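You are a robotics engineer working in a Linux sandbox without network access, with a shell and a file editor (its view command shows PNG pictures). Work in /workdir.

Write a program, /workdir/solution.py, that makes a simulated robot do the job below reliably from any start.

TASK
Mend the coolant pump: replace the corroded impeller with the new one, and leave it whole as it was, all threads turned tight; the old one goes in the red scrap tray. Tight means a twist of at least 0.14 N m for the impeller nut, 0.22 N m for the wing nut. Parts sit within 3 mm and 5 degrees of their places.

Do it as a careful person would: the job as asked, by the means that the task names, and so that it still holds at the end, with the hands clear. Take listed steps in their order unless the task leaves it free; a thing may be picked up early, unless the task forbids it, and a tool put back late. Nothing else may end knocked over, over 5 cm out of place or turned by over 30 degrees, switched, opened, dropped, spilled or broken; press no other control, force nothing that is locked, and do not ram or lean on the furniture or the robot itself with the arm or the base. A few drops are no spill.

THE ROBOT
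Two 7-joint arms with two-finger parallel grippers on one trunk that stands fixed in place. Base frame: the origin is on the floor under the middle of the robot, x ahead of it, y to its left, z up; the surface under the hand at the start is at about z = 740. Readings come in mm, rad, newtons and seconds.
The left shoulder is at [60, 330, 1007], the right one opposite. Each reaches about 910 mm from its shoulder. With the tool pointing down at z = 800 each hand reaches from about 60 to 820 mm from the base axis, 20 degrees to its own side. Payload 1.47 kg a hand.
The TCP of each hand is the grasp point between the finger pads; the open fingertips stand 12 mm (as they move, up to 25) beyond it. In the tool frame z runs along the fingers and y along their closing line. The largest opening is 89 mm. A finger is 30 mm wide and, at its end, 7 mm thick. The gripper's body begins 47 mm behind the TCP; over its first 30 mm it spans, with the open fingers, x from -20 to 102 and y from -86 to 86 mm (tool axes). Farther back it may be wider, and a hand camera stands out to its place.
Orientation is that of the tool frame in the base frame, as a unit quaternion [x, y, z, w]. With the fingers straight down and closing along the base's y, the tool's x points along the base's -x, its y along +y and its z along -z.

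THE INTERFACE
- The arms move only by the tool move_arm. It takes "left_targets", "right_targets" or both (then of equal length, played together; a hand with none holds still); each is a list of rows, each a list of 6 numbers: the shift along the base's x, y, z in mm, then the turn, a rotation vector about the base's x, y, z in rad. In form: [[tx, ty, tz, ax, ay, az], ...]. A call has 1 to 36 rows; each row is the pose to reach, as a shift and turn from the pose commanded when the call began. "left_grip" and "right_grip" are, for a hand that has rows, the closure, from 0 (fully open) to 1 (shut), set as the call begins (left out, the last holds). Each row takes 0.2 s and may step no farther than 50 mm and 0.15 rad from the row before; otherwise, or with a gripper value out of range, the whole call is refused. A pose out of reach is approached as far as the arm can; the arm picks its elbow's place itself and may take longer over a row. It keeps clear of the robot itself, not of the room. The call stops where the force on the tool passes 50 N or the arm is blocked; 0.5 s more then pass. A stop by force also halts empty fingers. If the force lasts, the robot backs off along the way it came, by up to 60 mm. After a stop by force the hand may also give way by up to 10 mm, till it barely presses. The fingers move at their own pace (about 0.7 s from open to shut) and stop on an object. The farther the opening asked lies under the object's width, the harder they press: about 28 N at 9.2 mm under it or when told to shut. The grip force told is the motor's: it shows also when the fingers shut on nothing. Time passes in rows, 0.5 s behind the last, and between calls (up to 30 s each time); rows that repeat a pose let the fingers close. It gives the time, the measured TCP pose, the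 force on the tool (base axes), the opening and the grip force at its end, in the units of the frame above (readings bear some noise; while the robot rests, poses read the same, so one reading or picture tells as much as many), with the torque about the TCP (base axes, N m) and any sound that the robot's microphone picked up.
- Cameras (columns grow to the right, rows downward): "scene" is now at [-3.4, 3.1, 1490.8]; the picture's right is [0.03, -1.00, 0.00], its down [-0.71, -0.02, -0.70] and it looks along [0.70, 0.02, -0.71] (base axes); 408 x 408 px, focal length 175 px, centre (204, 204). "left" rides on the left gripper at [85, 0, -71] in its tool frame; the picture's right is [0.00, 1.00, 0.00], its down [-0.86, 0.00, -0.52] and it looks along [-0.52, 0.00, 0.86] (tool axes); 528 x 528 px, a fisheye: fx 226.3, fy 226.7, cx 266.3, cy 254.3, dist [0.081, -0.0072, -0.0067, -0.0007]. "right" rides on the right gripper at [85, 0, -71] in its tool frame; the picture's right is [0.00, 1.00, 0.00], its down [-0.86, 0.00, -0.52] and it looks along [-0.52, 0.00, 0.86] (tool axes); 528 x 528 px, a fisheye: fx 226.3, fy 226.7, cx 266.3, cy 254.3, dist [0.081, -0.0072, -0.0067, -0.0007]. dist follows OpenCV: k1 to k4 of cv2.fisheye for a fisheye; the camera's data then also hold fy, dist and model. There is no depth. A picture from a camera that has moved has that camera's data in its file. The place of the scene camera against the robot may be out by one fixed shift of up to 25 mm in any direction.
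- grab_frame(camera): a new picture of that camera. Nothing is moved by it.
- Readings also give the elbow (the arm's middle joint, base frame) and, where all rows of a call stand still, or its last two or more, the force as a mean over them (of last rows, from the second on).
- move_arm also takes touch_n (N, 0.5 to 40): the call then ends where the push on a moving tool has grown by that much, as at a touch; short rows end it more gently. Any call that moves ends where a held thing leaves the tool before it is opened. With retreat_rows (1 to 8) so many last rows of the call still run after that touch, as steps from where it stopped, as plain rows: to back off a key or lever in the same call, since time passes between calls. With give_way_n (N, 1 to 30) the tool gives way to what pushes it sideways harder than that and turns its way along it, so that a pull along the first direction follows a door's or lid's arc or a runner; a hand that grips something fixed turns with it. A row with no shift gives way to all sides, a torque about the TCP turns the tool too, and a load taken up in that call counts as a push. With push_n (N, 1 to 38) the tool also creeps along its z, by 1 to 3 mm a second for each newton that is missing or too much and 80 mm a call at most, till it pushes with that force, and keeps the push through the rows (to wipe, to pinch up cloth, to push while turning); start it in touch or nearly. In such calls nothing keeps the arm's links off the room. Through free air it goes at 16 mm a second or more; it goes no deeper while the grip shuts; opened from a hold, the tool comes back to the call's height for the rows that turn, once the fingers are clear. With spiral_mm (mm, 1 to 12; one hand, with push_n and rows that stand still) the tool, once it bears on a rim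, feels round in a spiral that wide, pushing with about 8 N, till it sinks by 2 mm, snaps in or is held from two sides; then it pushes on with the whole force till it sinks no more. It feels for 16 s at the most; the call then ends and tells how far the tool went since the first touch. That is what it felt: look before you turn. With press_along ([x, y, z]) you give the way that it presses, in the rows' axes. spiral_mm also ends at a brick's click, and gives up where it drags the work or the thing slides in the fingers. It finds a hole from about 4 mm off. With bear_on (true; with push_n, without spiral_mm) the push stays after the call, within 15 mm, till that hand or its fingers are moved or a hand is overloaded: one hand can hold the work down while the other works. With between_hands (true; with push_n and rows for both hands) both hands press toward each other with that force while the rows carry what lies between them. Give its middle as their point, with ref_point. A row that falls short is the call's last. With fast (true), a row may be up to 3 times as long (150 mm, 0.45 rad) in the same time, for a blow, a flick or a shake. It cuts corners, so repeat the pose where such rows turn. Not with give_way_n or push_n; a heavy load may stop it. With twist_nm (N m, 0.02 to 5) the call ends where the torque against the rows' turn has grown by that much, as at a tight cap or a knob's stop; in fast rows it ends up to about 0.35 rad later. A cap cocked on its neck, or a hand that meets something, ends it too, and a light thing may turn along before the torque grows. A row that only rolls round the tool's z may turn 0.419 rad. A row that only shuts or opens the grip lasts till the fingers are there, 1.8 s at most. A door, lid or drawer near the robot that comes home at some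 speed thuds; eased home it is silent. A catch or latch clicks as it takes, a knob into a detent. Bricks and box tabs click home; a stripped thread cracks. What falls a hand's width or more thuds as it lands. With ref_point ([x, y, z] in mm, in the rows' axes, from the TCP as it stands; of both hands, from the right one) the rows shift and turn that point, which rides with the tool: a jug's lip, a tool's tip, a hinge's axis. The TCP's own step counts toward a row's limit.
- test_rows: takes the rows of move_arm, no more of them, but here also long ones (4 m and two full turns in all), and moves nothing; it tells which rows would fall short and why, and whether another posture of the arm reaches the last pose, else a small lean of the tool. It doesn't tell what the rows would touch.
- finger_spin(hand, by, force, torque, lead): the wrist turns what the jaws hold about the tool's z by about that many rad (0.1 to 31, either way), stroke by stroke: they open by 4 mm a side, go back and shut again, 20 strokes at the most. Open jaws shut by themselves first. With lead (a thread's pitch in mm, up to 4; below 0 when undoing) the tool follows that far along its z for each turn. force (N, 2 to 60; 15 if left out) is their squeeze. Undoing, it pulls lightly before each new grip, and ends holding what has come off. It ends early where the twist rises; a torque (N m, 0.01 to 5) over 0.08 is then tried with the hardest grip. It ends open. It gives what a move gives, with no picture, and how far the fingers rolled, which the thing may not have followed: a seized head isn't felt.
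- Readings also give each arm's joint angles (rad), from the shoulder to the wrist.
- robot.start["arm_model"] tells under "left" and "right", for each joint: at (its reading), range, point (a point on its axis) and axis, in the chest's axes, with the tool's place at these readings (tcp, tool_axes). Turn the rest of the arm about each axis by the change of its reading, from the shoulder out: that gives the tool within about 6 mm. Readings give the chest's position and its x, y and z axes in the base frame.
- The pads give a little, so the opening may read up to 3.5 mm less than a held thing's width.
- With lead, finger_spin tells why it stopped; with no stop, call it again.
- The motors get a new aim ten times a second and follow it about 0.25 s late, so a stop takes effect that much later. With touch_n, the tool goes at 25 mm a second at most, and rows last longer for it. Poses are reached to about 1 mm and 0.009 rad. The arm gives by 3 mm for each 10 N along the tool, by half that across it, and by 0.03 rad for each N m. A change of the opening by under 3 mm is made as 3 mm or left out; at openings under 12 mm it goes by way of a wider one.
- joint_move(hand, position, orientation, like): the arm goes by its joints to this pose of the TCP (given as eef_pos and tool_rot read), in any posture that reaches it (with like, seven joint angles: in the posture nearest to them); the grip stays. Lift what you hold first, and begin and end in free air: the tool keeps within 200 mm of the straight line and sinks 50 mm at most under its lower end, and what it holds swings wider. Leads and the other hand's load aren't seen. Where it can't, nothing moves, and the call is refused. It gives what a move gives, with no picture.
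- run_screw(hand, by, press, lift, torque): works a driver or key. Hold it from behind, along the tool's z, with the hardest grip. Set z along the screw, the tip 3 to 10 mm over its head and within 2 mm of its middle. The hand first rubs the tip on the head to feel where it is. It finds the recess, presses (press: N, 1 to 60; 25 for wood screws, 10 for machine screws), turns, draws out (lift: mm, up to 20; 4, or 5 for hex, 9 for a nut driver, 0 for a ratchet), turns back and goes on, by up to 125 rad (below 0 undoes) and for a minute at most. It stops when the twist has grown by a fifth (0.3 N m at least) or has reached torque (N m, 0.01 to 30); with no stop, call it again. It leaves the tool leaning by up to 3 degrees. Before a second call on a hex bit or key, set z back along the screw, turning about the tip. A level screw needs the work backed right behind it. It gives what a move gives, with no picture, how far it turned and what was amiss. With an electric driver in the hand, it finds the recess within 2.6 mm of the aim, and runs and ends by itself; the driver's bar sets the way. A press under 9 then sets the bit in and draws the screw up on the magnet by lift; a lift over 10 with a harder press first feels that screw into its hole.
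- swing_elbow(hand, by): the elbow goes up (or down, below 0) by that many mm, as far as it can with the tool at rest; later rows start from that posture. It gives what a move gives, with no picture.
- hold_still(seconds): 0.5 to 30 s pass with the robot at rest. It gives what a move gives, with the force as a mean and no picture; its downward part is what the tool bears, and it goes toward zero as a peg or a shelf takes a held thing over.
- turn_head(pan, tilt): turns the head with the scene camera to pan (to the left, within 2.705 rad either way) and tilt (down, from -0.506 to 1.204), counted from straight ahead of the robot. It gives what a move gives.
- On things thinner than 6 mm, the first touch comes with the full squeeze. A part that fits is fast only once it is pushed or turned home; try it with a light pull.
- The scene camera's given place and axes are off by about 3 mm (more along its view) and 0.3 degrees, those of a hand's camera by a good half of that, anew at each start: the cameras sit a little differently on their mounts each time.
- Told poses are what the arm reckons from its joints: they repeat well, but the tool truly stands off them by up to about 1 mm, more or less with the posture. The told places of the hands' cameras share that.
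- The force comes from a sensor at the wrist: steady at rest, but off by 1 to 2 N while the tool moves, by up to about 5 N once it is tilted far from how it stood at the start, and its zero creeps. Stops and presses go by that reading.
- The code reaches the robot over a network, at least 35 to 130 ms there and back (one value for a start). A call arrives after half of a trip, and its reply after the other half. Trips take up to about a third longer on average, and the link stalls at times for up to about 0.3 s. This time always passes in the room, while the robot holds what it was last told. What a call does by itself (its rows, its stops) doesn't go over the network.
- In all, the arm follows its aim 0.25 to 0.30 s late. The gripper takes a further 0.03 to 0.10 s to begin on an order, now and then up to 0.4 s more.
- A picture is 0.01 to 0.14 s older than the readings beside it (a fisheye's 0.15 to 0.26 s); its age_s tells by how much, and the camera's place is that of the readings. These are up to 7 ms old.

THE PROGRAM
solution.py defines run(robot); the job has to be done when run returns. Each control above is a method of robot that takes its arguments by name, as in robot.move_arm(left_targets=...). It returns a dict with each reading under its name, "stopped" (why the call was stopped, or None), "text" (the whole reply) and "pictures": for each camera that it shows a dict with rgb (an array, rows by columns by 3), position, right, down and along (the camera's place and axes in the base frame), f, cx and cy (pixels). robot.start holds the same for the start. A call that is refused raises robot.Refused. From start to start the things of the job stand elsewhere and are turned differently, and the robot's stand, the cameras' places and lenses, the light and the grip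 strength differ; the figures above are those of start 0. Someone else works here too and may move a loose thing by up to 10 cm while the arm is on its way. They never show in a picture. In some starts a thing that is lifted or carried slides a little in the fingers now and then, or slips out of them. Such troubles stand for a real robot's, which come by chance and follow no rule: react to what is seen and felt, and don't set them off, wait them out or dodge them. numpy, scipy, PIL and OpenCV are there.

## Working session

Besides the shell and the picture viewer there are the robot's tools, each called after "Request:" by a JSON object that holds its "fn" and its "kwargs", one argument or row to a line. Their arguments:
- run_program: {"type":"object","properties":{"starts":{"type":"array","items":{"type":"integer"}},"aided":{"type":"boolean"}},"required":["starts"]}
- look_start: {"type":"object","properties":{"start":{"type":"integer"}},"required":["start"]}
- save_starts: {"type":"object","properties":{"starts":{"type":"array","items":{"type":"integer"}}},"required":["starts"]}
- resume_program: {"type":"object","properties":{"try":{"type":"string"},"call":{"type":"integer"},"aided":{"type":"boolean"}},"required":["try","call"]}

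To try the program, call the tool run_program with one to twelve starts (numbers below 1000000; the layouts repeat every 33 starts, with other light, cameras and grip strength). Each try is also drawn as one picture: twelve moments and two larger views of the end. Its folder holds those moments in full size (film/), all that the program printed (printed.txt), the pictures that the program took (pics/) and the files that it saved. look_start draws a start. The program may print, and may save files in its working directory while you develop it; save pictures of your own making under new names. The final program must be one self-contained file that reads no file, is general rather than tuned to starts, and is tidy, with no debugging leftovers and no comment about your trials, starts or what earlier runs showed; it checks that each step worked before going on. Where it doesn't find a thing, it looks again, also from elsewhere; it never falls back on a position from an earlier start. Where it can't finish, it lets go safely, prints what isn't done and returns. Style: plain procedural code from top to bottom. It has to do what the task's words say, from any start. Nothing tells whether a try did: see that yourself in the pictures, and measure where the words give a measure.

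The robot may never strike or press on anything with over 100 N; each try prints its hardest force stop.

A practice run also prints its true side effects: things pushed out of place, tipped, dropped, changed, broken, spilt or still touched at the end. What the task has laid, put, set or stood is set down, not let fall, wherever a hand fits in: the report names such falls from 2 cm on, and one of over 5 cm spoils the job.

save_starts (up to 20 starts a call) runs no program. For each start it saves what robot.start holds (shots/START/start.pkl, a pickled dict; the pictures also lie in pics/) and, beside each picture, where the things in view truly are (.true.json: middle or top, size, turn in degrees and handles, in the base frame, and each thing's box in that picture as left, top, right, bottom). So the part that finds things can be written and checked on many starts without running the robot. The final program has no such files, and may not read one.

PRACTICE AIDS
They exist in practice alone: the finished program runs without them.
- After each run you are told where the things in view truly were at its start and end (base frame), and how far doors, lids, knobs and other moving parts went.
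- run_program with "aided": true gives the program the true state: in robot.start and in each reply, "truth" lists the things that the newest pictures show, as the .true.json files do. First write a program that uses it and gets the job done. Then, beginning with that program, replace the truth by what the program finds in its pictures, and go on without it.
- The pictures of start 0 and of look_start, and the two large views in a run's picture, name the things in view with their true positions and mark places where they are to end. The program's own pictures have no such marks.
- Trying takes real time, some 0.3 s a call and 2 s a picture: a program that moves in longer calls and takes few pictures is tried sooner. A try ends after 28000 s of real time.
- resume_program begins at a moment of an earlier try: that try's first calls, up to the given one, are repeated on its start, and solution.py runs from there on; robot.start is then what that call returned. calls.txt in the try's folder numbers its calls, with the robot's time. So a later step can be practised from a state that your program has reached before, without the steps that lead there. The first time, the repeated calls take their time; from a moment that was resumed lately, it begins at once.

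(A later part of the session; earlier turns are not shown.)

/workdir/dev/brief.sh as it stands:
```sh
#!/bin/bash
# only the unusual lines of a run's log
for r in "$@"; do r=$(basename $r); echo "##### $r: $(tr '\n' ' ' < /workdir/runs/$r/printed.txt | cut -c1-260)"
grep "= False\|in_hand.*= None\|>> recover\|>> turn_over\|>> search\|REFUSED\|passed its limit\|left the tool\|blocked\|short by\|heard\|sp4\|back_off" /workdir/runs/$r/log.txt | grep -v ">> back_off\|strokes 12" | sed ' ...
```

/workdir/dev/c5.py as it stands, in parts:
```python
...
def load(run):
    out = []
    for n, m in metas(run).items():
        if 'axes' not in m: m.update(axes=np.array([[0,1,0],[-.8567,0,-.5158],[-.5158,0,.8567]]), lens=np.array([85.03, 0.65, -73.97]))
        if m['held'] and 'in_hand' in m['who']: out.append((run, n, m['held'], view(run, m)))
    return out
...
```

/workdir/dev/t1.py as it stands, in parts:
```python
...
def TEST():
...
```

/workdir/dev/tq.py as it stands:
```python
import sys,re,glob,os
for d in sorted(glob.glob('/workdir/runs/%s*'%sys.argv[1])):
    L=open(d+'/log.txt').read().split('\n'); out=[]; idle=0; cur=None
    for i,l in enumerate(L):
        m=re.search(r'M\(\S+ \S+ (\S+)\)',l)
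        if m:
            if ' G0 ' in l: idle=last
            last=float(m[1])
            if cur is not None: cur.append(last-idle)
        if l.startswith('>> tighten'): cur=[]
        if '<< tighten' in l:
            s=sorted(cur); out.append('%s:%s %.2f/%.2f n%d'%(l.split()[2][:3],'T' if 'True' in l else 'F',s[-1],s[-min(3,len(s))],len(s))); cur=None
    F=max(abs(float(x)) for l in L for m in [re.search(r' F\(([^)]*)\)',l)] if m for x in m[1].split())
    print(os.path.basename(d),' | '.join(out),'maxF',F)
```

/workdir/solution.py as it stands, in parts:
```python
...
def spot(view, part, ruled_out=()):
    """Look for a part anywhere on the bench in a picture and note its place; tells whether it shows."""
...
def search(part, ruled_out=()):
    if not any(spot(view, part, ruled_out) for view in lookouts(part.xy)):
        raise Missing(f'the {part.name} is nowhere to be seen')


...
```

Request:
{"fn": "run_program", "kwargs": {
  "starts": [331,332,333,334,335,336,337,338,339,340,341,342],
  "aided": true
}}

```text
start 331: the program ran to its end; ended at 688 s after 534 calls; force stops 0; side effects: none; picture: runs/037_start331/film.png
truly, at the start (base frame, mm): new impeller middle [680.0, -155.0, 753.0], turned -177.0 degrees; pump cover middle [585.0, 50.0, 837.0], turned -90.0 degrees; impeller nut middle [585.0, 50.0, 837.0], turned -90.0 degrees; wing nut middle [585.0, 110.0, 836.0], turned -90.0 degrees; wing nut middle [585.0, -10.0, 836.0], turned -90.0 degrees; red scrap tray top [583.0, 196.0, 744.0], turned 159.0 degrees; scrap tray middle [583.0, 196.0, 752.0], turned 159.0 degrees
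truly, at the end (base frame, mm): new impeller middle [680.0, -155.0, 753.0], turned -177.0 degrees; pump cover middle [424.0, 330.0, 758.0], turned -90.0 degrees; impeller nut middle [558.0, 96.0, 753.0], turned 142.0 degrees; wing nut middle [405.0, 190.0, 750.0], turned -97.0 degrees; wing nut middle [345.0, 109.0, 750.0], turned -96.0 degrees; corroded impeller middle [585.0, 50.0, 817.0], turned -90.0 degrees; red scrap tray top [583.0, 196.0, 744.0], turned 159.0 degrees; scrap tray middle [583.0, 196.0, 752.0], turned 159.0 degrees
The impeller nut slipped out of the fingers.
Stopped: the impeller nut is not between the fingers.
Not done: take off the impeller nut; pull the corroded impeller; put it in the scrap tray; fit the new impeller; tighten the impeller nut; fit the cover; tighten one wing nut; tighten the other wing nut; check the work.

start 332: the program ran to its end; ended at 906 s after 513 calls; force stops 0; side effects: none; picture: runs/037_start332/film.png
truly, at the start (base frame, mm): new impeller middle [632.0, -209.0, 753.0], turned -175.0 degrees; pump cover middle [585.0, -100.0, 837.0], turned -90.0 degrees; impeller nut middle [585.0, -100.0, 837.0], turned -90.0 degrees; wing nut middle [585.0, -40.0, 836.0], turned -90.0 degrees; wing nut middle [585.0, -160.0, 836.0], turned -90.0 degrees; red scrap tray top [565.0, 54.0, 744.0], turned -50.0 degrees; scrap tray middle [565.0, 54.0, 752.0], turned -50.0 degrees
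truly, at the end (base frame, mm): new impeller middle [585.0, -100.0, 818.0], turned 173.0 degrees; pump cover middle [586.0, -100.0, 837.0], turned -90.0 degrees; impeller nut middle [585.0, -100.0, 837.0], turned 160.0 degrees; wing nut middle [585.0, -40.0, 836.0], turned 94.0 degrees; wing nut middle [585.0, -160.0, 836.0], turned 101.0 degrees; corroded impeller middle [566.0, 56.0, 757.0], turned 40.0 degrees; red scrap tray top [565.0, 54.0, 744.0], turned -50.0 degrees
The pump is mended and the corroded impeller lies in the scrap tray.

start 333: the program ran to its end; ended at 976 s after 537 calls; force stops 0; side effects: none; picture: runs/037_start333/film.png
truly, at the start (base frame, mm): new impeller middle [652.0, -196.0, 753.0], turned -87.0 degrees; pump cover middle [635.0, 0.0, 837.0], turned -90.0 degrees; wing nut middle [635.0, 60.0, 836.0], turned -90.0 degrees; wing nut middle [635.0, -60.0, 836.0], turned -90.0 degrees; red scrap tray top [603.0, 155.0, 744.0], turned 70.0 degrees; scrap tray middle [603.0, 155.0, 752.0], turned 70.0 degrees
truly, at the end (base frame, mm): pump cover middle [635.0, 1.0, 837.0], turned -90.0 degrees; impeller nut middle [635.0, 0.0, 837.0], turned 174.0 degrees; wing nut middle [635.0, 60.0, 836.0], turned 97.0 degrees; wing nut middle [635.0, -60.0, 836.0], turned 96.0 degrees; corroded impeller middle [605.0, 161.0, 757.0], turned 39.0 degrees; red scrap tray top [603.0, 155.0, 744.0], turned 70.0 degrees
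The pump is mended and the corroded impeller lies in the scrap tray.

start 334: the program ran to its end; ended at 990 s after 551 calls; force stops 0; side effects: none; picture: runs/037_start334/film.png
truly, at the start (base frame, mm): new impeller middle [747.0, -66.0, 753.0], turned 123.0 degrees; pump cover middle [585.0, -50.0, 837.0], turned -90.0 degrees; wing nut middle [585.0, 10.0, 836.0], turned -90.0 degrees; wing nut middle [585.0, -110.0, 836.0], turned -90.0 degrees; red scrap tray top [670.0, 180.0, 744.0], turned -90.0 degrees; scrap tray middle [670.0, 180.0, 752.0], turned -90.0 degrees
truly, at the end (base frame, mm): pump cover middle [586.0, -50.0, 837.0], turned -90.0 degrees; impeller nut middle [585.0, -50.0, 837.0], turned 163.0 degrees; wing nut middle [585.0, 10.0, 836.0], turned 95.0 degrees; wing nut middle [585.0, -110.0, 836.0], turned 105.0 degrees; corroded impeller middle [669.0, 183.0, 757.0], turned -131.0 degrees; red scrap tray top [670.0, 180.0, 744.0], turned -90.0 degrees
The pump is mended and the corroded impeller lies in the scrap tray.

start 335: the program ran to its end; ended at 933 s after 531 calls; force stops 0; side effects: none; picture: runs/037_start335/film.png
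truly, at the start (base frame, mm): new impeller middle [659.0, -215.0, 753.0], turned 80.0 degrees; pump cover middle [585.0, -50.0, 837.0], turned -90.0 degrees; wing nut middle [585.0, 10.0, 836.0], turned -90.0 degrees; wing nut middle [585.0, -110.0, 836.0], turned -90.0 degrees; red scrap tray top [670.0, 180.0, 744.0], turned -90.0 degrees
truly, at the end (base frame, mm): pump cover middle [585.0, -50.0, 837.0], turned -90.0 degrees; impeller nut middle [585.0, -50.0, 837.0], turned 165.0 degrees; wing nut middle [585.0, 10.0, 836.0], turned 95.0 degrees; wing nut middle [585.0, -110.0, 836.0], turned 102.0 degrees; corroded impeller middle [672.0, 181.0, 757.0], turned -131.0 degrees; red scrap tray top [670.0, 180.0, 744.0], turned -90.0 degrees
The pump is mended and the corroded impeller lies in the scrap tray.

start 336: the program ran to its end; ended at 948 s after 543 calls; force stops 0; side effects: none; picture: runs/037_start336/film.png
truly, at the start (base frame, mm): new impeller middle [728.0, -169.0, 753.0], turned 4.0 degrees; pump cover middle [635.0, -50.0, 837.0], turned -90.0 degrees; wing nut middle [635.0, 10.0, 836.0], turned -90.0 degrees; wing nut middle [635.0, -110.0, 836.0], turned -90.0 degrees; red scrap tray top [720.0, 180.0, 744.0], turned -90.0 degrees; scrap tray middle [720.0, 180.0, 752.0], turned -90.0 degrees
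truly, at the end (base frame, mm): pump cover middle [636.0, -50.0, 837.0], turned -90.0 degrees; impeller nut middle [635.0, -50.0, 837.0], turned 129.0 degrees; wing nut middle [635.0, 10.0, 836.0], turned 93.0 degrees; wing nut middle [635.0, -110.0, 836.0], turned 25.0 degrees; corroded impeller middle [723.0, 182.0, 757.0], turned 47.0 degrees; red scrap tray top [720.0, 180.0, 744.0], turned -90.0 degrees
The pump is mended and the corroded impeller lies in the scrap tray.

start 337: the program ran to its end; ended at 982 s after 557 calls; force stops 0; side effects: none; picture: runs/037_start337/film.png
truly, at the start (base frame, mm): new impeller middle [696.0, -188.0, 753.0], turned -115.0 degrees; pump cover middle [685.0, -50.0, 837.0], turned -90.0 degrees; wing nut middle [685.0, 10.0, 836.0], turned -90.0 degrees; wing nut middle [685.0, -110.0, 836.0], turned -90.0 degrees; red scrap tray top [724.0, 101.0, 744.0], turned 53.0 degrees; scrap tray middle [724.0, 101.0, 752.0], turned 53.0 degrees
truly, at the end (base frame, mm): pump cover middle [685.0, -50.0, 837.0], turned -90.0 degrees; impeller nut middle [685.0, -50.0, 837.0], turned 163.0 degrees; wing nut middle [685.0, 10.0, 836.0], turned 92.0 degrees; wing nut middle [685.0, -110.0, 836.0], turned 104.0 degrees; corroded impeller middle [717.0, 104.0, 757.0], turned -31.0 degrees; red scrap tray top [724.0, 101.0, 744.0], turned 53.0 degrees
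The pump is mended and the corroded impeller lies in the scrap tray.

start 338: the program ran to its end; ended at 911 s after 515 calls; force stops 0; side effects: none; picture: runs/037_start338/film.png
truly, at the start (base frame, mm): new impeller middle [642.0, -200.0, 753.0], turned -137.0 degrees; pump cover middle [585.0, -50.0, 837.0], turned -90.0 degrees; impeller nut middle [585.0, -50.0, 837.0], turned -90.0 degrees; wing nut middle [585.0, 10.0, 836.0], turned -90.0 degrees; wing nut middle [585.0, -110.0, 836.0], turned -90.0 degrees; red scrap tray top [579.0, 109.0, 744.0], turned -165.0 degrees; scrap tray middle [579.0, 109.0, 752.0], turned -165.0 degrees
truly, at the end (base frame, mm): pump cover middle [585.0, -49.0, 837.0], turned -90.0 degrees; impeller nut middle [585.0, -50.0, 837.0], turned 168.0 degrees; wing nut middle [585.0, 10.0, 836.0], turned 97.0 degrees; wing nut middle [585.0, -110.0, 836.0], turned 96.0 degrees; corroded impeller middle [577.0, 112.0, 757.0], turned 32.0 degrees; red scrap tray top [579.0, 109.0, 744.0], turned -165.0 degrees
The pump is mended and the corroded impeller lies in the scrap tray.

start 339: the program ran to its end; ended at 938 s after 549 calls; force stops 0; side effects: none; picture: runs/037_start339/film.png
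truly, at the start (base frame, mm): new impeller middle [508.0, 96.0, 753.0], turned -113.0 degrees; pump cover middle [585.0, 0.0, 837.0], turned -90.0 degrees; wing nut middle [585.0, 60.0, 836.0], turned -90.0 degrees; wing nut middle [585.0, -60.0, 836.0], turned -90.0 degrees; red scrap tray top [722.0, -81.0, 744.0], turned -91.0 degrees; scrap tray middle [722.0, -81.0, 752.0], turned -91.0 degrees
truly, at the end (base frame, mm): pump cover middle [586.0, 0.0, 837.0], turned -90.0 degrees; impeller nut middle [585.0, 0.0, 837.0], turned 173.0 degrees; wing nut middle [585.0, 60.0, 836.0], turned 91.0 degrees; wing nut middle [585.0, -60.0, 836.0], turned 100.0 degrees; corroded impeller middle [711.0, -81.0, 757.0], turned 65.0 degrees; red scrap tray top [722.0, -81.0, 744.0], turned -91.0 degrees
The cover slipped out of the fingers.
The pump is mended and the corroded impeller lies in the scrap tray.

start 340: the program ran to its end; ended at 935 s after 545 calls; force stops 0; side effects: none; picture: runs/037_start340/film.png
truly, at the start (base frame, mm): new impeller middle [711.0, -213.0, 753.0], turned 126.0 degrees; pump cover middle [635.0, 0.0, 837.0], turned -90.0 degrees; wing nut middle [635.0, 60.0, 836.0], turned -90.0 degrees; wing nut middle [635.0, -60.0, 836.0], turned -90.0 degrees; red scrap tray top [720.0, 230.0, 744.0], turned -90.0 degrees
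truly, at the end (base frame, mm): pump cover middle [636.0, 0.0, 837.0], turned -90.0 degrees; impeller nut middle [635.0, 0.0, 837.0], turned -176.0 degrees; wing nut middle [635.0, 60.0, 836.0], turned 96.0 degrees; wing nut middle [635.0, -60.0, 836.0], turned 98.0 degrees; corroded impeller middle [718.0, 231.0, 757.0], turned -93.0 degrees; red scrap tray top [720.0, 230.0, 744.0], turned -90.0 degrees
The pump is mended and the corroded impeller lies in the scrap tray.

start 341: the program ran to its end; ended at 942 s after 554 calls; force stops 0; side effects: none; picture: runs/037_start341/film.png
truly, at the start (base frame, mm): new impeller middle [743.0, -124.0, 753.0], turned -89.0 degrees; pump cover middle [585.0, 50.0, 837.0], turned -90.0 degrees; impeller nut middle [585.0, 50.0, 837.0], turned -90.0 degrees; wing nut middle [585.0, 110.0, 836.0], turned -90.0 degrees; wing nut middle [585.0, -10.0, 836.0], turned -90.0 degrees; red scrap tray top [670.0, 280.0, 744.0], turned -90.0 degrees; scrap tray middle [670.0, 280.0, 752.0], turned -90.0 degrees
truly, at the end (base frame, mm): pump cover middle [585.0, 51.0, 837.0], turned -90.0 degrees; impeller nut middle [585.0, 50.0, 837.0], turned 175.0 degrees; wing nut middle [585.0, 110.0, 836.0], turned -71.0 degrees; wing nut middle [585.0, -10.0, 836.0], turned 102.0 degrees; corroded impeller middle [674.0, 285.0, 757.0], turned -93.0 degrees; red scrap tray top [670.0, 280.0, 744.0], turned -90.0 degrees
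The cover slipped out of the fingers.
The pump is mended and the corroded impeller lies in the scrap tray.

start 342: the program ran to its end; ended at 986 s after 563 calls; force stops 0; side effects: none; picture: runs/037_start342/film.png
truly, at the start (base frame, mm): new impeller middle [600.0, -213.0, 753.0], turned 45.0 degrees; pump cover middle [585.0, 50.0, 837.0], turned -90.0 degrees; impeller nut middle [585.0, 50.0, 837.0], turned -90.0 degrees; wing nut middle [585.0, 110.0, 836.0], turned -90.0 degrees; wing nut middle [585.0, -10.0, 836.0], turned -90.0 degrees; red scrap tray top [670.0, 280.0, 744.0], turned -90.0 degrees; scrap tray middle [670.0, 280.0, 752.0], turned -90.0 degrees
truly, at the end (base frame, mm): pump cover middle [586.0, 50.0, 837.0], turned -90.0 degrees; impeller nut middle [585.0, 50.0, 837.0], turned 177.0 degrees; wing nut middle [585.0, 110.0, 836.0], turned 90.0 degrees; wing nut middle [585.0, -10.0, 836.0], turned 108.0 degrees; corroded impeller middle [673.0, 280.0, 757.0], turned -93.0 degrees; red scrap tray top [670.0, 280.0, 744.0], turned -90.0 degrees
The pump is mended and the corroded impeller lies in the scrap tray.
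```

```bash
cd /workdir && N=12 dev/brief.sh runs/037_*; python3 dev/tq.py 037
```

```text
##### 037_start331: The impeller nut slipped out of the fingers. Stopped: the impeller nut is not between the fingers. Not done: take off the impeller nut; pull the corroded impeller; put it in the scrap tray; fit the new impeller; tighten the impeller nut; fit the cover; tighten
#195 t374 l n8 p(450.9 142.5 898.9) y-1.57 l0.004 STOP:stopped in row 5 (left hand): the held thing left the tool;  heard: thud
>> recover (left impeller_nut)
>> search (impeller_nut ())
>> search (impeller_nut ((560.5 96.6)))
  << spot(impeller_nut) = False (560.5 96.6) T(558 96 753) y142.0 t180
  << spot(impeller_nut) = False (560.5 96.6) T(558 96 753) y142.0 t180
  << spot(impeller_nut) = False (560.5 96.6) 
  << spot(impeller_nut) = False (560.5 96.6) T(558 96 753) y142.0 t180
  << spot(impeller_nut) = False (560.5 96.6) 
  << spot(impeller_nut) = False (560.5 96.6) 
>> search (impeller_nut ((560.5 96.6) (784.8 36.8)))
  << spot(impeller_nut) = False (784.8 36.8) 
##### 037_start332: The pump is mended and the corroded impeller lies in the scrap tray. 
##### 037_start333: The pump is mended and the corroded impeller lies in the scrap tray. 
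#379 t696 l n3 pu9 sp4 p(633.1 0.5 854.4) y-3.11 l0.030  the left tool went since the first touch: [-2.2, 0.3, -2.5]
##### 037_start334: The pump is mended and the corroded impeller lies in the scrap tray. 
##### 037_start335: The pump is mended and the corroded impeller lies in the scrap tray. 
#373 t657 r n3 pu9 sp4 p(583.3 -48.7 857.2) y-3.13 l0.004 STOP:stopped in row 3 (right hand): it sank and bears again, or i the right tool went since the first touch: [-0.6, -0.1, -12.9]
##### 037_start336: The pump is mended and the corroded impeller lies in the scrap tray. 
##### 037_start337: The pump is mended and the corroded impeller lies in the scrap tray. 
#396 t706 r n3 pu9 sp4 p(684.5 -49.4 854.5) y3.13 l0.024  the right tool went since the first touch: [-1.0, -0.6, -2.7]
##### 037_start338: The pump is mended and the corroded impeller lies in the scrap tray. 
##### 037_start339: The cover slipped out of the fingers. The pump is mended and the corroded impeller lies in the scrap tray. 
#368 t647 l n4 p(483.5 260.4 885.8) y-3.07 l0.004 STOP:stopped in row 4 (left hand): the held thing left the tool;  
>> recover (left cover)
>> search (cover ())
##### 037_start340: The pump is mended and the corroded impeller lies in the scrap tray. 
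  << inspect(new_impeller) = False (707.7 -207.0) T(764 -180 753) y126.0 t0
>> search (new_impeller ())
##### 037_start341: The cover slipped out of the fingers. The pump is mended and the corroded impeller lies in the scrap tray. 
#144 t274 l n9 p(507.0 183.0 898.1) y3.14 l0.004 STOP:stopped in row 5 (left hand): the held thing left the tool;  
>> recover (left cover)
>> search (cover ())
  << inspect(first_wing_nut) = False (403.9 189.7) T(397 220 750) y153.0 t0
>> search (first_wing_nut ())
##### 037_start342: The pump is mended and the corroded impeller lies in the scrap tray. 
  << grasp(left second_wing_nut) = False 
  << inspect(second_wing_nut) = False (345.7 109.3) T(405 189 750) y-93.0 t0 T(320 39 750) y-82.0 t0
>> search (second_wing_nut ())
037_start331  maxF 8.4
037_start332 imp:T 0.22/0.18 n10 | sec:T 0.46/0.31 n11 | fir:T 0.44/0.24 n15 maxF 8.7
037_start333 imp:T 0.23/0.21 n10 | sec:T 0.43/0.28 n13 | fir:T 0.37/0.21 n14 maxF 7.9
037_start334 imp:T 0.24/0.17 n10 | sec:T 0.39/0.20 n10 | fir:T 0.47/0.28 n15 maxF 8.5
037_start335 imp:T 0.21/0.17 n12 | sec:T 0.39/0.29 n11 | fir:T 0.36/0.28 n14 maxF 8.1
037_start336 imp:T 0.24/0.17 n10 | sec:T 0.39/0.25 n11 | fir:T 0.37/0.27 n15 maxF 10.9
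037_start337 imp:T 0.22/0.18 n10 | sec:T 0.43/0.24 n10 | fir:T 0.47/0.27 n15 maxF 7.7
037_start338 imp:T 0.21/0.17 n12 | sec:T 0.49/0.30 n15 | fir:T 0.38/0.22 n12 maxF 8.3
037_start339 imp:T 0.21/0.19 n12 | sec:T 0.42/0.23 n11 | fir:T 0.44/0.25 n15 maxF 8.4
037_start340 imp:T 0.21/0.18 n10 | sec:T 0.43/0.30 n12 | fir:T 0.44/0.24 n14 maxF 9.1
037_start341 imp:T 0.21/0.19 n10 | sec:T 0.38/0.31 n10 | fir:T 0.37/0.26 n7 maxF 9.1
037_start342 imp:T 0.21/0.18 n10 | sec:T 0.41/0.27 n8 | fir:T 0.43/0.33 n16 maxF 8.3
```

```bash
cd /workdir && awk '/>> recover/{f=1} f' runs/037_start331/log.txt | grep -v "<< match\|test_rows ok" | sed 's/ F(.*j7[-0-9.]*//' | cut -c1-170 | grep -v "^#.* t[0-9]* [lr] n[0-9]* p([^)]*) y[-0-9.]* l0.00[0-9] *$" | head -150; grep -B8 ">> recover" runs/037_start331/log.txt | cut -c1-200
```

```text
>> recover (left impeller_nut)
#196 t376 l n1 G36 p(451.2 142.3 899.1) y-1.57 l0.004  
>> find (impeller_nut)
>> search (impeller_nut ())
#202 pic left
  << spot(impeller_nut) = True (560.5 96.6) T(558 96 753) y142.0 t180
  << search(impeller_nut) = None 
#204 t382 l n5 G89 p(475.3 96.6 899.9) y-3.14 l0.006  
#206 pic left
#208 t385 l n5 G89 p(475.3 96.3 900.3) y1.56 l0.006  
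#211 pic left
#213 t390 l n9 G89 p(560.9 96.9 899.6) y-1.56 l0.002  
#215 pic left
#217 t392 l n5 G89 p(560.6 96.5 900.4) y-3.14 l0.006  
#219 pic left
  << repose(impeller_nut) = rec views 4 score 0.25 at (556.3 97.3) lean 90 yaw 2.79 
>> search (impeller_nut ((560.5 96.6)))
#223 pic left
  << spot(impeller_nut) = False (560.5 96.6) T(558 96 753) y142.0 t180
#227 pic left
  << spot(impeller_nut) = False (560.5 96.6) T(558 96 753) y142.0 t180
#231 pic left
  << spot(impeller_nut) = False (560.5 96.6) 
#235 pic left
  << spot(impeller_nut) = False (560.5 96.6) T(558 96 753) y142.0 t180
#239 pic left
  << spot(impeller_nut) = False (560.5 96.6) 
#244 pic right
  << spot(impeller_nut) = False (560.5 96.6) 
#248 pic right
  << spot(impeller_nut) = True (784.8 36.8) 
  << search(impeller_nut) = None 
#250 t422 r n4 G89 p(662.4 15.5 901.6) y-3.14 l0.004  
#252 pic right
#254 t426 r n5 G89 p(662.7 15.6 900.2) y-1.57 l0.006  
#257 pic right
#259 t432 r n9 G89 p(677.3 -17.0 899.7) y1.57 l0.006  
#262 pic right
#264 t435 r n5 G89 p(676.7 -17.2 900.1) y3.14 l0.003  
#266 pic right
  << repose(impeller_nut) = rec views 4 score 0.23 at (784.1 22.1) lean 90 yaw 5.93 
>> search (impeller_nut ((560.5 96.6) (784.8 36.8)))
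#270 pic right
  << spot(impeller_nut) = False (784.8 36.8) 
#276 pic left
  << spot(impeller_nut) = False (784.8 36.8) 
#280 pic left
  << spot(impeller_nut) = False (784.8 36.8) 
#284 pic left
  << spot(impeller_nut) = False (784.8 36.8) 
#288 pic left
  << spot(impeller_nut) = False (784.8 36.8) 
#293 pic right
  << spot(impeller_nut) = False (784.8 36.8) 
#297 pic right
  << spot(impeller_nut) = False (784.8 36.8) 
#303 pic left
  << spot(impeller_nut) = True (663.5 -28.2) T(558 96 753) y142.0 t180
  << search(impeller_nut) = None 
#305 t475 l n9 G89 p(578.5 -27.4 899.7) y-3.14 l0.000  
#307 pic left
#309 t478 l n5 G89 p(578.7 -27.3 898.8) y1.56 l0.003  
#312 pic left
#314 t483 l n9 G89 p(657.6 -24.3 899.6) y-1.57 l0.002  
#316 pic left
#318 t486 l n5 G89 p(657.8 -23.3 898.7) y3.14 l0.002  
#320 pic left
  << repose(impeller_nut) = rec views 4 score 0.08 at (648.1 -12.8) lean 90 yaw 2.62 
>> search (impeller_nut ((560.5 96.6) (784.8 36.8) (663.5 -28.2)))
#324 pic left
  << spot(impeller_nut) = False (663.5 -28.2) 
#328 pic left
  << spot(impeller_nut) = True (784.3 14.1) 
  << search(impeller_nut) = None 
#330 t496 l n5 G89 p(680.8 22.6 901.6) y-3.14 l0.003  
#332 pic left
#334 t500 l n5 G89 p(680.0 23.7 899.3) y1.57 l0.003  
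#337 pic left
#339 t506 l n9 G89 p(695.4 52.9 899.6) y-1.57 l0.004  
#341 pic left
#343 t508 l n5 G89 p(695.4 53.3 899.1) y3.14 l0.002  
#345 pic left
  << repose(impeller_nut) = rec views 4 score 0.26 at (784.3 -0.6) lean 90 yaw 5.93 
>> search (impeller_nut ((560.5 96.6) (784.8 36.8) (663.5 -28.2) (784.3 14.1)))
#350 pic left
  << spot(impeller_nut) = True (765.7 31.0) 
  << search(impeller_nut) = None 
#352 t514 l n3 G89 p(681.4 30.6 900.0) y-3.14 l0.003  
#354 pic left
#356 t517 l n5 G89 p(680.5 30.4 899.2) y1.57 l0.002  
#359 pic left
#361 t522 l n9 G89 p(698.4 59.7 898.8) y-1.57 l0.002  
#363 pic left
#365 t524 l n5 G89 p(698.2 59.3 899.0) y3.14 l0.004  
#367 pic left
  << repose(impeller_nut) = rec views 4 score 0.28 at (780.4 40.8) lean 90 yaw 0.17 
>> turn_over (impeller_nut rec)
#368 test_rows left hand would fall short: row 4, 5, 6 (row 4: the arm is stretched; short by 78.0 mm and 0.0 rad; no clear posture reaches the last pose from here)
#371 test_rows left hand would fall short: row 4, 5, 6 (row 4: the arm is stretched; short by 86.0 mm and 0.0 rad; no clear posture reaches the last pose from here)
>> search (impeller_nut ((560.5 96.6) (784.8 36.8) (663.5 -28.2) (784.3 14.1)))
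#375 pic left
  << spot(impeller_nut) = True (767.3 25.5) 
  << search(impeller_nut) = None 
#377 t537 l n3 G89 p(682.5 25.7 901.2) y3.14 l0.004  
#379 pic left
#381 t539 l n5 G89 p(682.1 25.6 899.4) y1.56 l0.003  
#384 pic left
#386 t545 l n9 G89 p(699.9 55.6 899.9) y-1.57 l0.000  
#388 pic left
#390 t548 l n5 G89 p(700.0 55.0 899.8) y3.14 l0.000  
#392 pic left
  << repose(impeller_nut) = rec views 4 score 0.27 at (780.6 40.9) lean 90 yaw 0.00 
>> turn_over (impeller_nut rec)
#393 test_rows left hand would fall short: row 4, 5, 6 (row 4: the arm is stretched; short by 79.0 mm and 0.0 rad; no clear posture reaches the last pose from here)
#396 test_rows left hand would fall short: row 4, 5, 6 (row 4: the arm is stretched; short by 86.0 mm and 0.0 rad; no clear posture reaches the last pose from here)
>> search (impeller_nut ((560.5 96.6) (784.8 36.8) (663.5 -28.2) (784.3 14.1)))
#400 pic left
  << spot(impeller_nut) = True (767.0 26.0) 
  << search(impeller_nut) = None 
#402 t559 l n3 G89 p(682.9 25.6 900.5) y-3.14 l0.003  
#404 pic left
#406 t562 l n5 G89 p(682.5 26.4 899.8) y1.57 l0.002  
#409 pic left
#411 t566 l n9 G89 p(699.6 55.2 900.4) y-1.57 l0.002  
#413 pic left
#415 t568 l n5 G89 p(699.4 54.5 899.0) y3.13 l0.002  
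#417 pic left
  << repose(impeller_nut) = rec views 4 score 0.29 at (780.3 41.4) lean 90 yaw 0.00 
>> turn_over (impeller_nut rec)
#418 test_rows left hand would fall short: row 4, 5, 6 (row 4: the arm is stretched; short by 79.0 mm and 0.0 rad; no clear posture reaches the last pose from here)
#421 test_rows left hand would fall short: row 4, 5, 6 (row 4: the arm is stretched; short by 86.0 mm and 0.0 rad; no clear posture reaches the last pose from here)
>> search (impeller_nut ((560.5 96.6) (784.8 36.8) (663.5 -28.2) (784.3 14.1)))
#425 pic left
  << spot(impeller_nut) = True (766.7 25.9) 
  << search(impeller_nut) = None 
#427 t579 l n3 G89 p(682.5 26.6 900.2) y-3.14 l0.002  
#429 pic left
#431 t582 l n5 G89 p(682.2 25.5 899.4) y1.57 l0.004  
#435 pic left
#437 t589 l n9 G89 p(698.8 55.0 898.6) y-1.57 l0.006  
#439 pic left
#441 t591 l n5 G89 p(698.6 54.4 899.0) y3.14 l0.006  
#443 pic left
  << repose(impeller_nut) = rec views 4 score 0.29 at (780.7 41.3) lean 90 yaw 0.00 
>> turn_over (impeller_nut rec)
#444 test_rows left hand would fall short: row 4, 5, 6 (row 4: the arm is stretched; short by 79.0 mm and 0.0 rad; no clear posture reaches the last pose from here)
#447 test_rows left hand would fall short: row 4, 5, 6 (row 4: the arm is stretched; short by 87.0 mm and 0.0 rad; no clear posture reaches the last pose from here)
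>> search (impeller_nut ((560.5 96.6) (784.8 36.8) (663.5 -28.2) (784.3 14.1)))
#451 pic left
  << spot(impeller_nut) = True (767.1 26.2) 
#192 t372 l n7 to4 p(585.1 49.6 881.1) y-1.57 l0.004 F(-0.7 -0.3 -0.6) M(0.04 -0.10 0.01) g20.0 j71.6  
  << back_off(left impeller_nut) = None strokes 12 home (584.85 50.24)
>> park (left left)
  << free_spot(left left) = ((324.84 229.79) 4.77) 
>> set_down (left (324.8 229.8) 740.0 4.8 0.0)
#193 test_rows ok
#194 t373 l n1 p(584.0 49.8 898.6) y-1.57 l0.003 F(-0.2 -0.1 -0.5) M(0.00 -0.02 0.01) g20.0 j71.6  
#195 t374 l n8 p(450.9 142.5 898.9) y-1.57 l0.004 F(-0.4 0.1 0.1) M(-0.03 -0.03 0.01) g0.0 j71.6 STOP:stopped in row 5 (left hand): the held thing left the tool;  heard: thud
>> recover (left impeller_nut)
```

```bash
cd /workdir && ls runs/037_start331/pics | sed -n 1,40p | tr '\n' ' '; python3 - <<'EOF'
import pickle, glob
from PIL import Image
m = pickle.load(open('runs/037_start331/meta.pkl','rb'))
fs = sorted(glob.glob('runs/037_start331/pics/*.png'))
print(len(fs), len(m))
print([(i,x['n']) for i,x in enumerate(m)][:20])
EOF
```

```text
000_left.json 000_left.png 000_right.json 000_right.png 000_scene.json 000_scene.png 008_left.json 008_left.png 012_left.json 012_left.png 018_left.json 018_left.png 023_left.json 023_left.png 027_left.json 027_left.png 240_left.json 240_left.png 244_left.json 244_left.png 250_left.json 250_left.png 254_left.json 254_left.png 258_left.json 258_left.png 262_left.json 262_left.png 266_left.json 266_left.png 270_left.json 270_left.png 274_left.json 274_left.png 279_left.json 279_left.png 284_right.json 284_right.png 288_right.json 288_right.png 78 75
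[(0, 6), (1, 10), (2, 15), (3, 19), (4, 23), (5, 202), (6, 206), (7, 211), (8, 215), (9, 219), (10, 223), (11, 227), (12, 231), (13, 235), (14, 239), (15, 244), (16, 248), (17, 252), (18, 257), (19, 262)]
```

```bash
cd /workdir && python3 - <<'EOF'
from PIL import Image
fs = ['244','250','254','258']
ims = [Image.open(f'runs/037_start331/pics/{f}_left.png').crop((134,40,398,304)).resize((660,660), Image.LANCZOS) for f in fs]
W = Image.new('RGB',(1320,1320))
for i,im in enumerate(ims): W.paste(im,((i%2)*660,(i//2)*660))
W.save('tmp/m.png')
EOF
```

```text
(no output)
```

View /workdir/tmp/m.png

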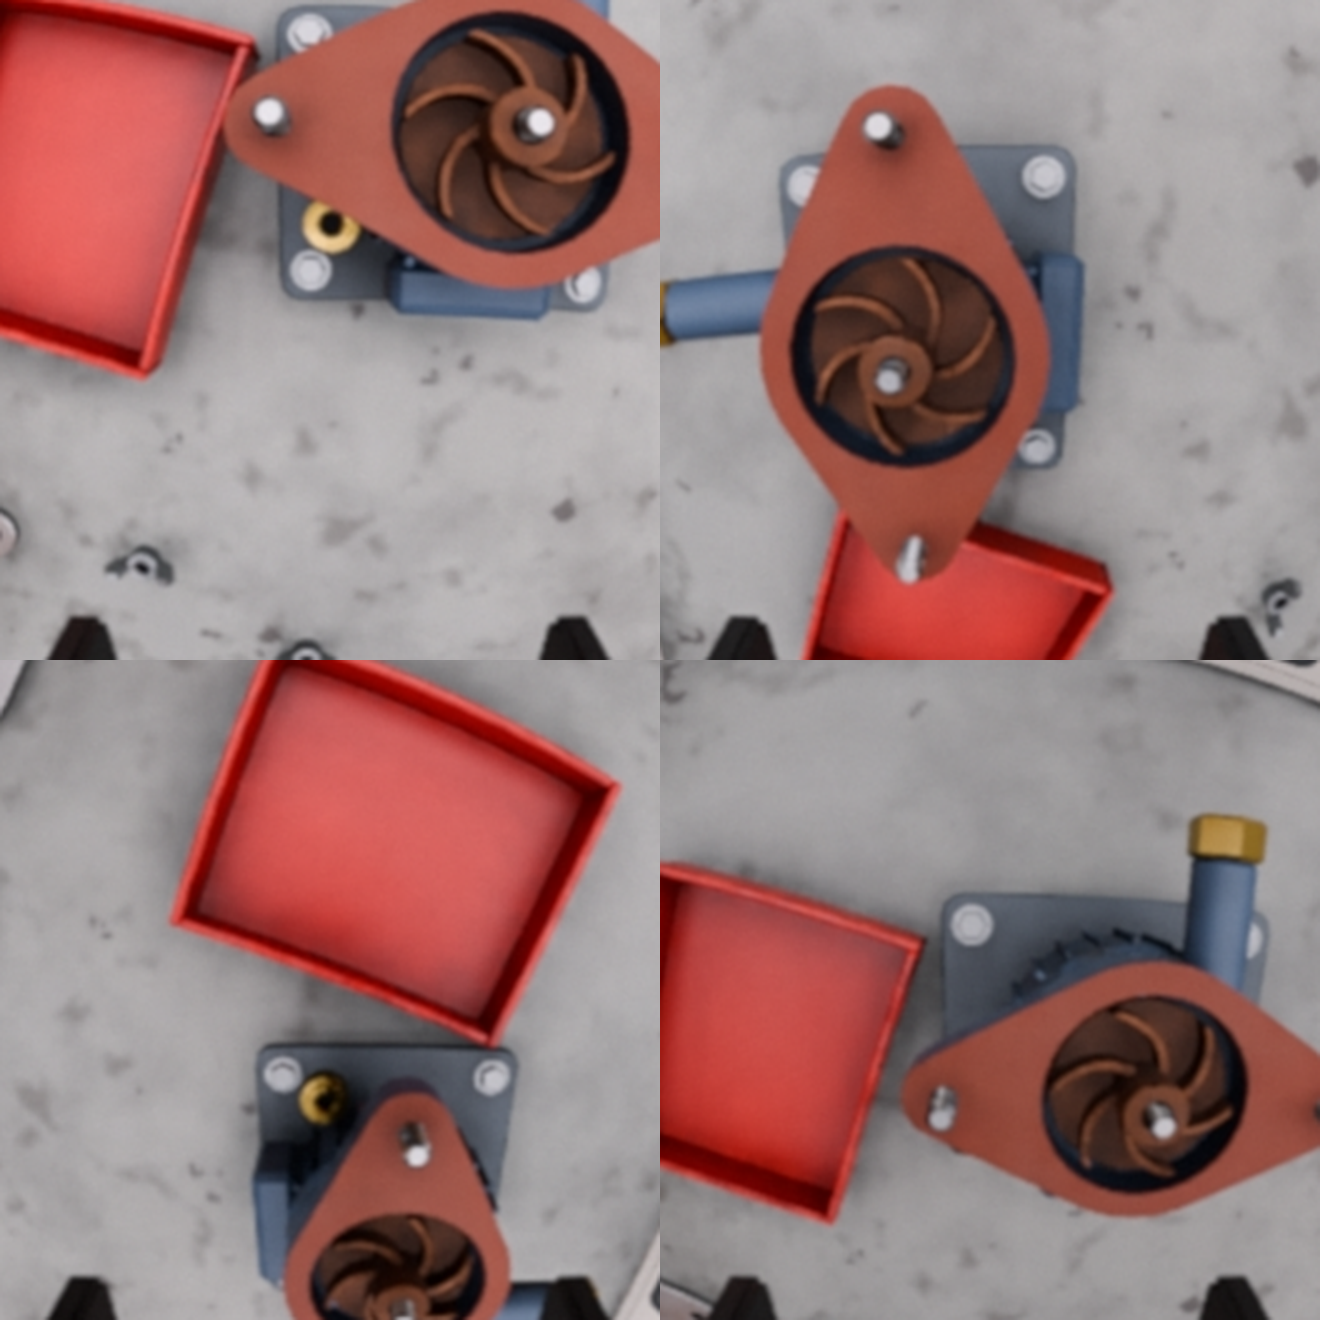

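```bash
cd /workdir && python3 - <<'EOF'
import glob,re,os
import numpy as np
tot=0
for d in sorted(glob.glob('runs/0*')):
    try: L=open(d+'/log.txt').read().split('\n')
    except: continue
    src=open(d+'/solution.py').read()
    if 'def TEST' in src or 'HARNESS' in src: continue
    pump=None
    full=any('STEP 12' in l for l in L)
    tot+=1
    step=''
    for i,l in enumerate(L):
        m=re.search(r'pump \((\S+) (\S+)\)',l)
        if m and pump is None: pump=np.array([float(m[1]),float(m[2])])
        if l.startswith('==== STEP'): step=l.split()[2]
        if 'left the tool' in l and pump is not None:
            p=np.array(re.search(r'p\(([^)]*)\)',l)[1].split(),float)
            prev=[x for x in L[:i] if re.search(r' p\(',x)][-1]
            q=np.array(re.search(r'p\(([^)]*)\)',prev)[1].split(),float)
            who=[x for x in L[i:i+4] if 'recover' in x]
            T=[x for x in L[i:i+80] if 'spot(' in x and 'T(' in x]
            print(os.path.basename(d),'st',step,who[0].split()[-1][:-1] if who else '', 'from',(q-np.r_[pump,0]).round(),'stop',(p-np.r_[pump,0]).round(), re.search(r'n(\d+)',l)[0], re.search(r'row \d+',l)[0], [(list((np.array(t[0].split(),float)-np.r_[pump,0]).round().astype(int).tolist()),t[1]) for t in re.findall(r'T\(([^)]*)\) y\S+ (t\S+)',T[0])] if T else '', 'done' if full else '')
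print(tot)
EOF
```

```text
024_start213 st 10  from [-100.  140.  900.] stop [-100.  139.  901.] n2 row 2 [([-161, 59, 750], 't0'), ([-98, 65, 750], 't0')] 
028_start201 st 7  from [  16. -194.  780.] stop [  16. -194.  901.] n4 row 4  done
028_start213 st 1  from [ -0.  60. 900.] stop [-161.   60.  900.] n4 row 4  
029_start241 st 8  from [-179.   21.  902.] stop [-179.   21.  902.] n8 row 7 [([-273, -3, 747], 't0')] done
029_start249 st 8  from [-180.   20.  900.] stop [-179.   21.  900.] n8 row 8 [([-185, 90, 747], 't0')] 
029_start249 st 10  from [-61. 160. 767.] stop [-61. 160. 901.] n4 row 4 [([-140, 101, 750], 't0'), ([-48, 107, 747], 't121')] 
029_start262 st 7  from [  27. -290.  780.] stop [  26. -289.  879.] n4 row 4  done
029_start262 st 9  from [-181.  241.  778.] stop [-181.  241.  898.] n4 row 4  done
031_start274 st 5  from [-200.   59.  902.] stop [-200.   59.  902.] n2 row 1 [([-158, 30, 750], 't90')] 
031_start277 st 5 second_wing_nut from [ -56. -161.  765.] stop [ -60. -160.  814.] n3 row 3 [([-136, -97, 750], 't0'), ([-53, -154, 748], 't90')] 
031_start277 st 5 second_wing_nut from [ -54. -161.  765.] stop [ -59. -159.  813.] n3 row 3 [([-136, -97, 750], 't0'), ([-105, -155, 748], 't90')] 
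031_start280 st 4 impeller_nut from [  0.  -0. 900.] stop [-155.  -17.  900.] n5 row 5 [([-70, -42, 747], 't180')] 
032_start284 st 5 impeller_nut from [-56. 338. 766.] stop [-56. 339. 898.] n4 row 4 [([-65, 259, 747], 't180')] 
032_start288 st 5 impeller_nut from [-58. 220. 765.] stop [-60. 220. 900.] n4 row 4 [([-25, 217, 747], 't0')] 
032_start288 st 5 second_wing_nut from [  4. 102. 766.] stop [  4. 102. 892.] n4 row 4 [([-236, -45, 750], 't0'), ([-2, 85, 750], 't0')] 
033_start304 st 11 first_wing_nut from [-181.  140.  900.] stop [-180.  139.  899.] n8 row 8 [([-180, 137, 750], 't0'), ([0, -60, 836], 't0')] done
033_start306 st 6 corroded_impeller from [  0.   1. 898.] stop [-240.  -80.  899.] n7 row 7 [([-259, -78, 753], 't0')] done
033_start308 st 2 second_wing_nut from [-100.  199.  900.] stop [-100.  199.  900.] n1 row 1 [([-180, 140, 750], 't0'), ([-100, 199, 750], 't0')] done
033_start308 st 3 cover from [-281.   41.  900.] stop [-280.   40.  823.] n3 row 3 [([-275, 39, 758], 't0')] done
034_start309 st 8 impeller_nut from [ -0.   1. 865.] stop [ -0.  -0. 900.] n1 row 1 [([0, 1, 843], 't0')] done
034_start315 st 6 corroded_impeller from [  0.  -0. 884.] stop [  1.   0. 900.] n1 row 1 [([6, 1, 845], 't25')] done
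034_start318 st 7 new_impeller from [  89. -239.  778.] stop [  90. -240.  871.] n4 row 4 [([91, -237, 753], 't0')] done
034_start318 st 7 new_impeller from [  90. -238.  900.] stop [-144.  -89.  900.] n10 row 8 [([-90, -128, 753], 't0')] done
034_start318 st 7 new_impeller from [ -90. -126.  900.] stop [ -90. -127.  900.] n8 row 7 [([-91, -114, 753], 't0')] done
036_start321 st 10 second_wing_nut from [-240.   59.  901.] stop [-135.    7.  901.] n7 row 4 [([-180, 139, 750], 't0'), ([-275, 27, 748], 't90')] done
036_start325 st 1 first_wing_nut from [-180. -139.  900.] stop [-179. -140.  811.] n4 row 4 [([-151, -160, 748], 't90'), ([0, -60, 836], 't0')] done
036_start325 st 9 cover from [-280.  -41.  778.] stop [-280.  -41.  893.] n4 row 4 [([-283, -42, 758], 't0')] done
037_start331 st 4 impeller_nut from [ -1.   0. 899.] stop [-134.   93.  899.] n8 row 5 [([-27, 46, 753], 't180')] 
037_start339 st 9 cover from [-101.  260.  778.] stop [-101.  261.  886.] n4 row 4 [([-99, 262, 758], 't0')] done
037_start341 st 3 cover from [  0.   1. 898.] stop [-77. 133. 898.] n9 row 5 [([-193, 177, 758], 't0')] done
123
```

```bash
cd /workdir && cat dev/h3.py; cat dev/rec.py; ls dev; cat dev/rp.py
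```

```text
# ---- harness: drop nuts, or hem them in by the pump, then recover them
_unwind = unwind
def unwind(arm):
    _log('@@ joints before', job.reply[arm.name + '_joint angles'])
    _unwind(arm)
    _log('@@ joints after', job.reply[arm.name + '_joint angles'])
_wrap('shows_collar', lambda r, v, p: _true(p)); _wrap('pinch', None, True)
def _tip():
    rng = np.random.default_rng(int(abs(job.robot.start['left_eef_pos'][0] * 10)))
    for part, how in ((job.nut, 'flip'), (job.wings[0], 'drop'), (job.wings[1], 'hem'), (job.nut, 'hem'), (job.wings[1], 'drop')):
        arm = part.arm
        fetch(arm, part)
        if how == 'hem':
            for _ in range(200):
                off = [(-55 - rng.uniform(18, 28), rng.uniform(-70, 70)), (rng.uniform(-55, 30), rng.choice([-1, 1]) * (65 + rng.uniform(18, 28)))][rng.integers(2)]
                xy = job.pump.xy + off
                c = stance(arm, part, xy, TABLE + 22, [0.0])
                if c and not best_stance(part, xy, TILTS, YAWS)[1]: break
            if not c: park(arm, arm); continue
            travel(arm, xy, TABLE + part.grip + 22, c[1])
        elif how == 'flip':
            park(arm, arm, STEEPEST); rise(arm)
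            part.foot = TABLE; search(part)
            lie = repose(views_round(part.xy), part, part.xy, 16); lie.yaw += PI; part.xy = lie.xy
            for _ in range(3):
                if not lie.lean: break
                turn_over(part, lie)
                search(part)
                lie = repose(views_round(part.xy), part, part.xy, 16); lie.yaw += PI; part.xy = lie.xy
            _log('@@ DROP', part.name, how, _true(part))
            fetch(arm, part); park(arm, arm)
            _log('@@ DONE', part.name, _true(part))
            continue
        else:
            xy, yaw = free_spot(arm, arm, 0.8, [])
            travel(arm, xy, CARRY, yaw); travel(arm, xy, 860, yaw, rng.uniform(0.45, 0.8))
        _log('@@ DROP', part.name, how)
        recover(arm, part)
        _log('@@ DONE', part.name, _true(part))
STEPS[5:] = [_step(5, 'tip', _tip)]
import sys,re,glob,os
for d in sorted(glob.glob('/workdir/runs/%s*'%sys.argv[1])):
    L=open(d+'/log.txt').read().split('\n'); out=[]
    for i,l in enumerate(L):
        if l.startswith('@@ DROP'): out.append('\n  %s:'%l.split()[2][:3])
        elif 'repose' in l and 'views 1' not in l:
            m=re.search(r'score ([\d.-]+) at \(([-\d.]+) ([-\d.]+)\) lean (\d+)',l); x,y=float(m[2]),float(m[3])
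            T=[(abs(float(a)-x)+abs(float(b)-y),t) for a,b,t in re.findall(r'T\(([-\d]+) ([-\d]+) \d+\) y\S+ t(\d+)',l)]
            t=min(T) if T else (99,'?')
            out.append('%s/%s(%s)'%(m[4],t[1] if t[0]<14 else 'X',m[1][1:]))
        elif l.startswith('>> turn_over'):
            g=next((x for x in L[i:i+16] if ' G0 ' in x),None)
            out.append('[g%s'%(re.search(r' g([\d.]+)',g)[1] if g else '-'))
        elif l.startswith('>> set_down') and out and out[-1].startswith('[g'): out.append('t'+l.split()[-1][:-1]+']')
        elif 'left the tool' in l: out.append('LOST#'+l.split()[0][1:])
        elif 'leant' in l or 'blocked' in l: out.append('LEAN#'+l.split()[0][1:])
        elif 'short by' in l: out.append('short#'+l.split()[0][1:])
    print(os.path.basename(d),' '.join(out))
base.py
brief.sh
c1.py
c2.py
c3.py
c4.py
c5.py
c6.py
c7.py
c8.py
c9.py
debug.py
e1.py
e10.py
e11.py
e12.py
e2.py
e3.py
e4.py
e5.py
e6.py
e7.py
e8.py
e9.py
h1.py
h2.py
h3.py
m.py
mont.py
rec.py
rp.py
sc.sh
sol_v1.py
sol_v2.py
sol_v3.py
sol_v4.py
sol_v5.py
sum.sh
t1.py
t10.py
t11.py
t12.py
t13.py
t14.py
t15.py
t2.py
t3.py
t4.py
t5.py
t6.py
t7.py
t8.py
t9.py
tq.py
v.py
import sys, json, pickle, numpy as np, cv2
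sys.path.insert(0, '/workdir')
import sol as S
from sol import job, Record
from v import sheet
np.set_printoptions(precision=2, suppress=True, linewidth=170)
def metas(run):
    import glob, os
    files = sorted((f[:-4] for f in glob.glob(f'/workdir/runs/{run}/pics/*.png') if not os.path.basename(f).startswith('000')), key=lambda f: int(os.path.basename(f).split('_')[0]))
    ms = pickle.load(open(f'/workdir/runs/{run}/meta.pkl', 'rb'))
    for m, f in zip(ms[::-1], files[::-1]): m['file'] = f
    return {m['n']: m for m in ms}
def view(run, m, raw=False):
    base = m['file']
    pic = json.load(open(base + '.json')); pic['rgb'] = cv2.imread(base + '.png')[..., ::-1].copy()
    job.robot = Record(grab_frame=lambda camera: {'pictures': {camera: pic}})
    job.reply = {m['cam'] + '_eef_pos': m['pos'], m['cam'] + '_tool_rot': m['rot']}
    arm = Record(name=m['cam'], bias=m['bias'], lens=m['lens'], lens_axes=m['axes'])
    v = S.look(arm); v.raw = pic['rgb']; v.arm = arm; v.tcp = S.place(arm); v.R = S.attitude(arm)
    return v
def plan(v, c, z, half, n=200):
    g = np.linspace(-half, half, n + 1); X, Y = np.meshgrid(c[0] + g, c[1] + g)
    return cv2.remap(v.raw, *S.project(v, np.dstack([X, Y, np.full_like(X, z)])), cv2.INTER_CUBIC)
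def ring(im, half, r, d=(0, 0), col=(0, 255, 0)):
    n = im.shape[0] - 1
    for a in np.arange(0, 6.28, 0.2):
        p = (np.array(d) + r * S.unit(a) + half) * n / 2 / half
        cv2.circle(im, (int(round(p[0])), int(round(p[1]))), 0, col, 2)
    return im
def true(m, name): return [t for t in m['truth'] or [] if t['name'] == name]
```

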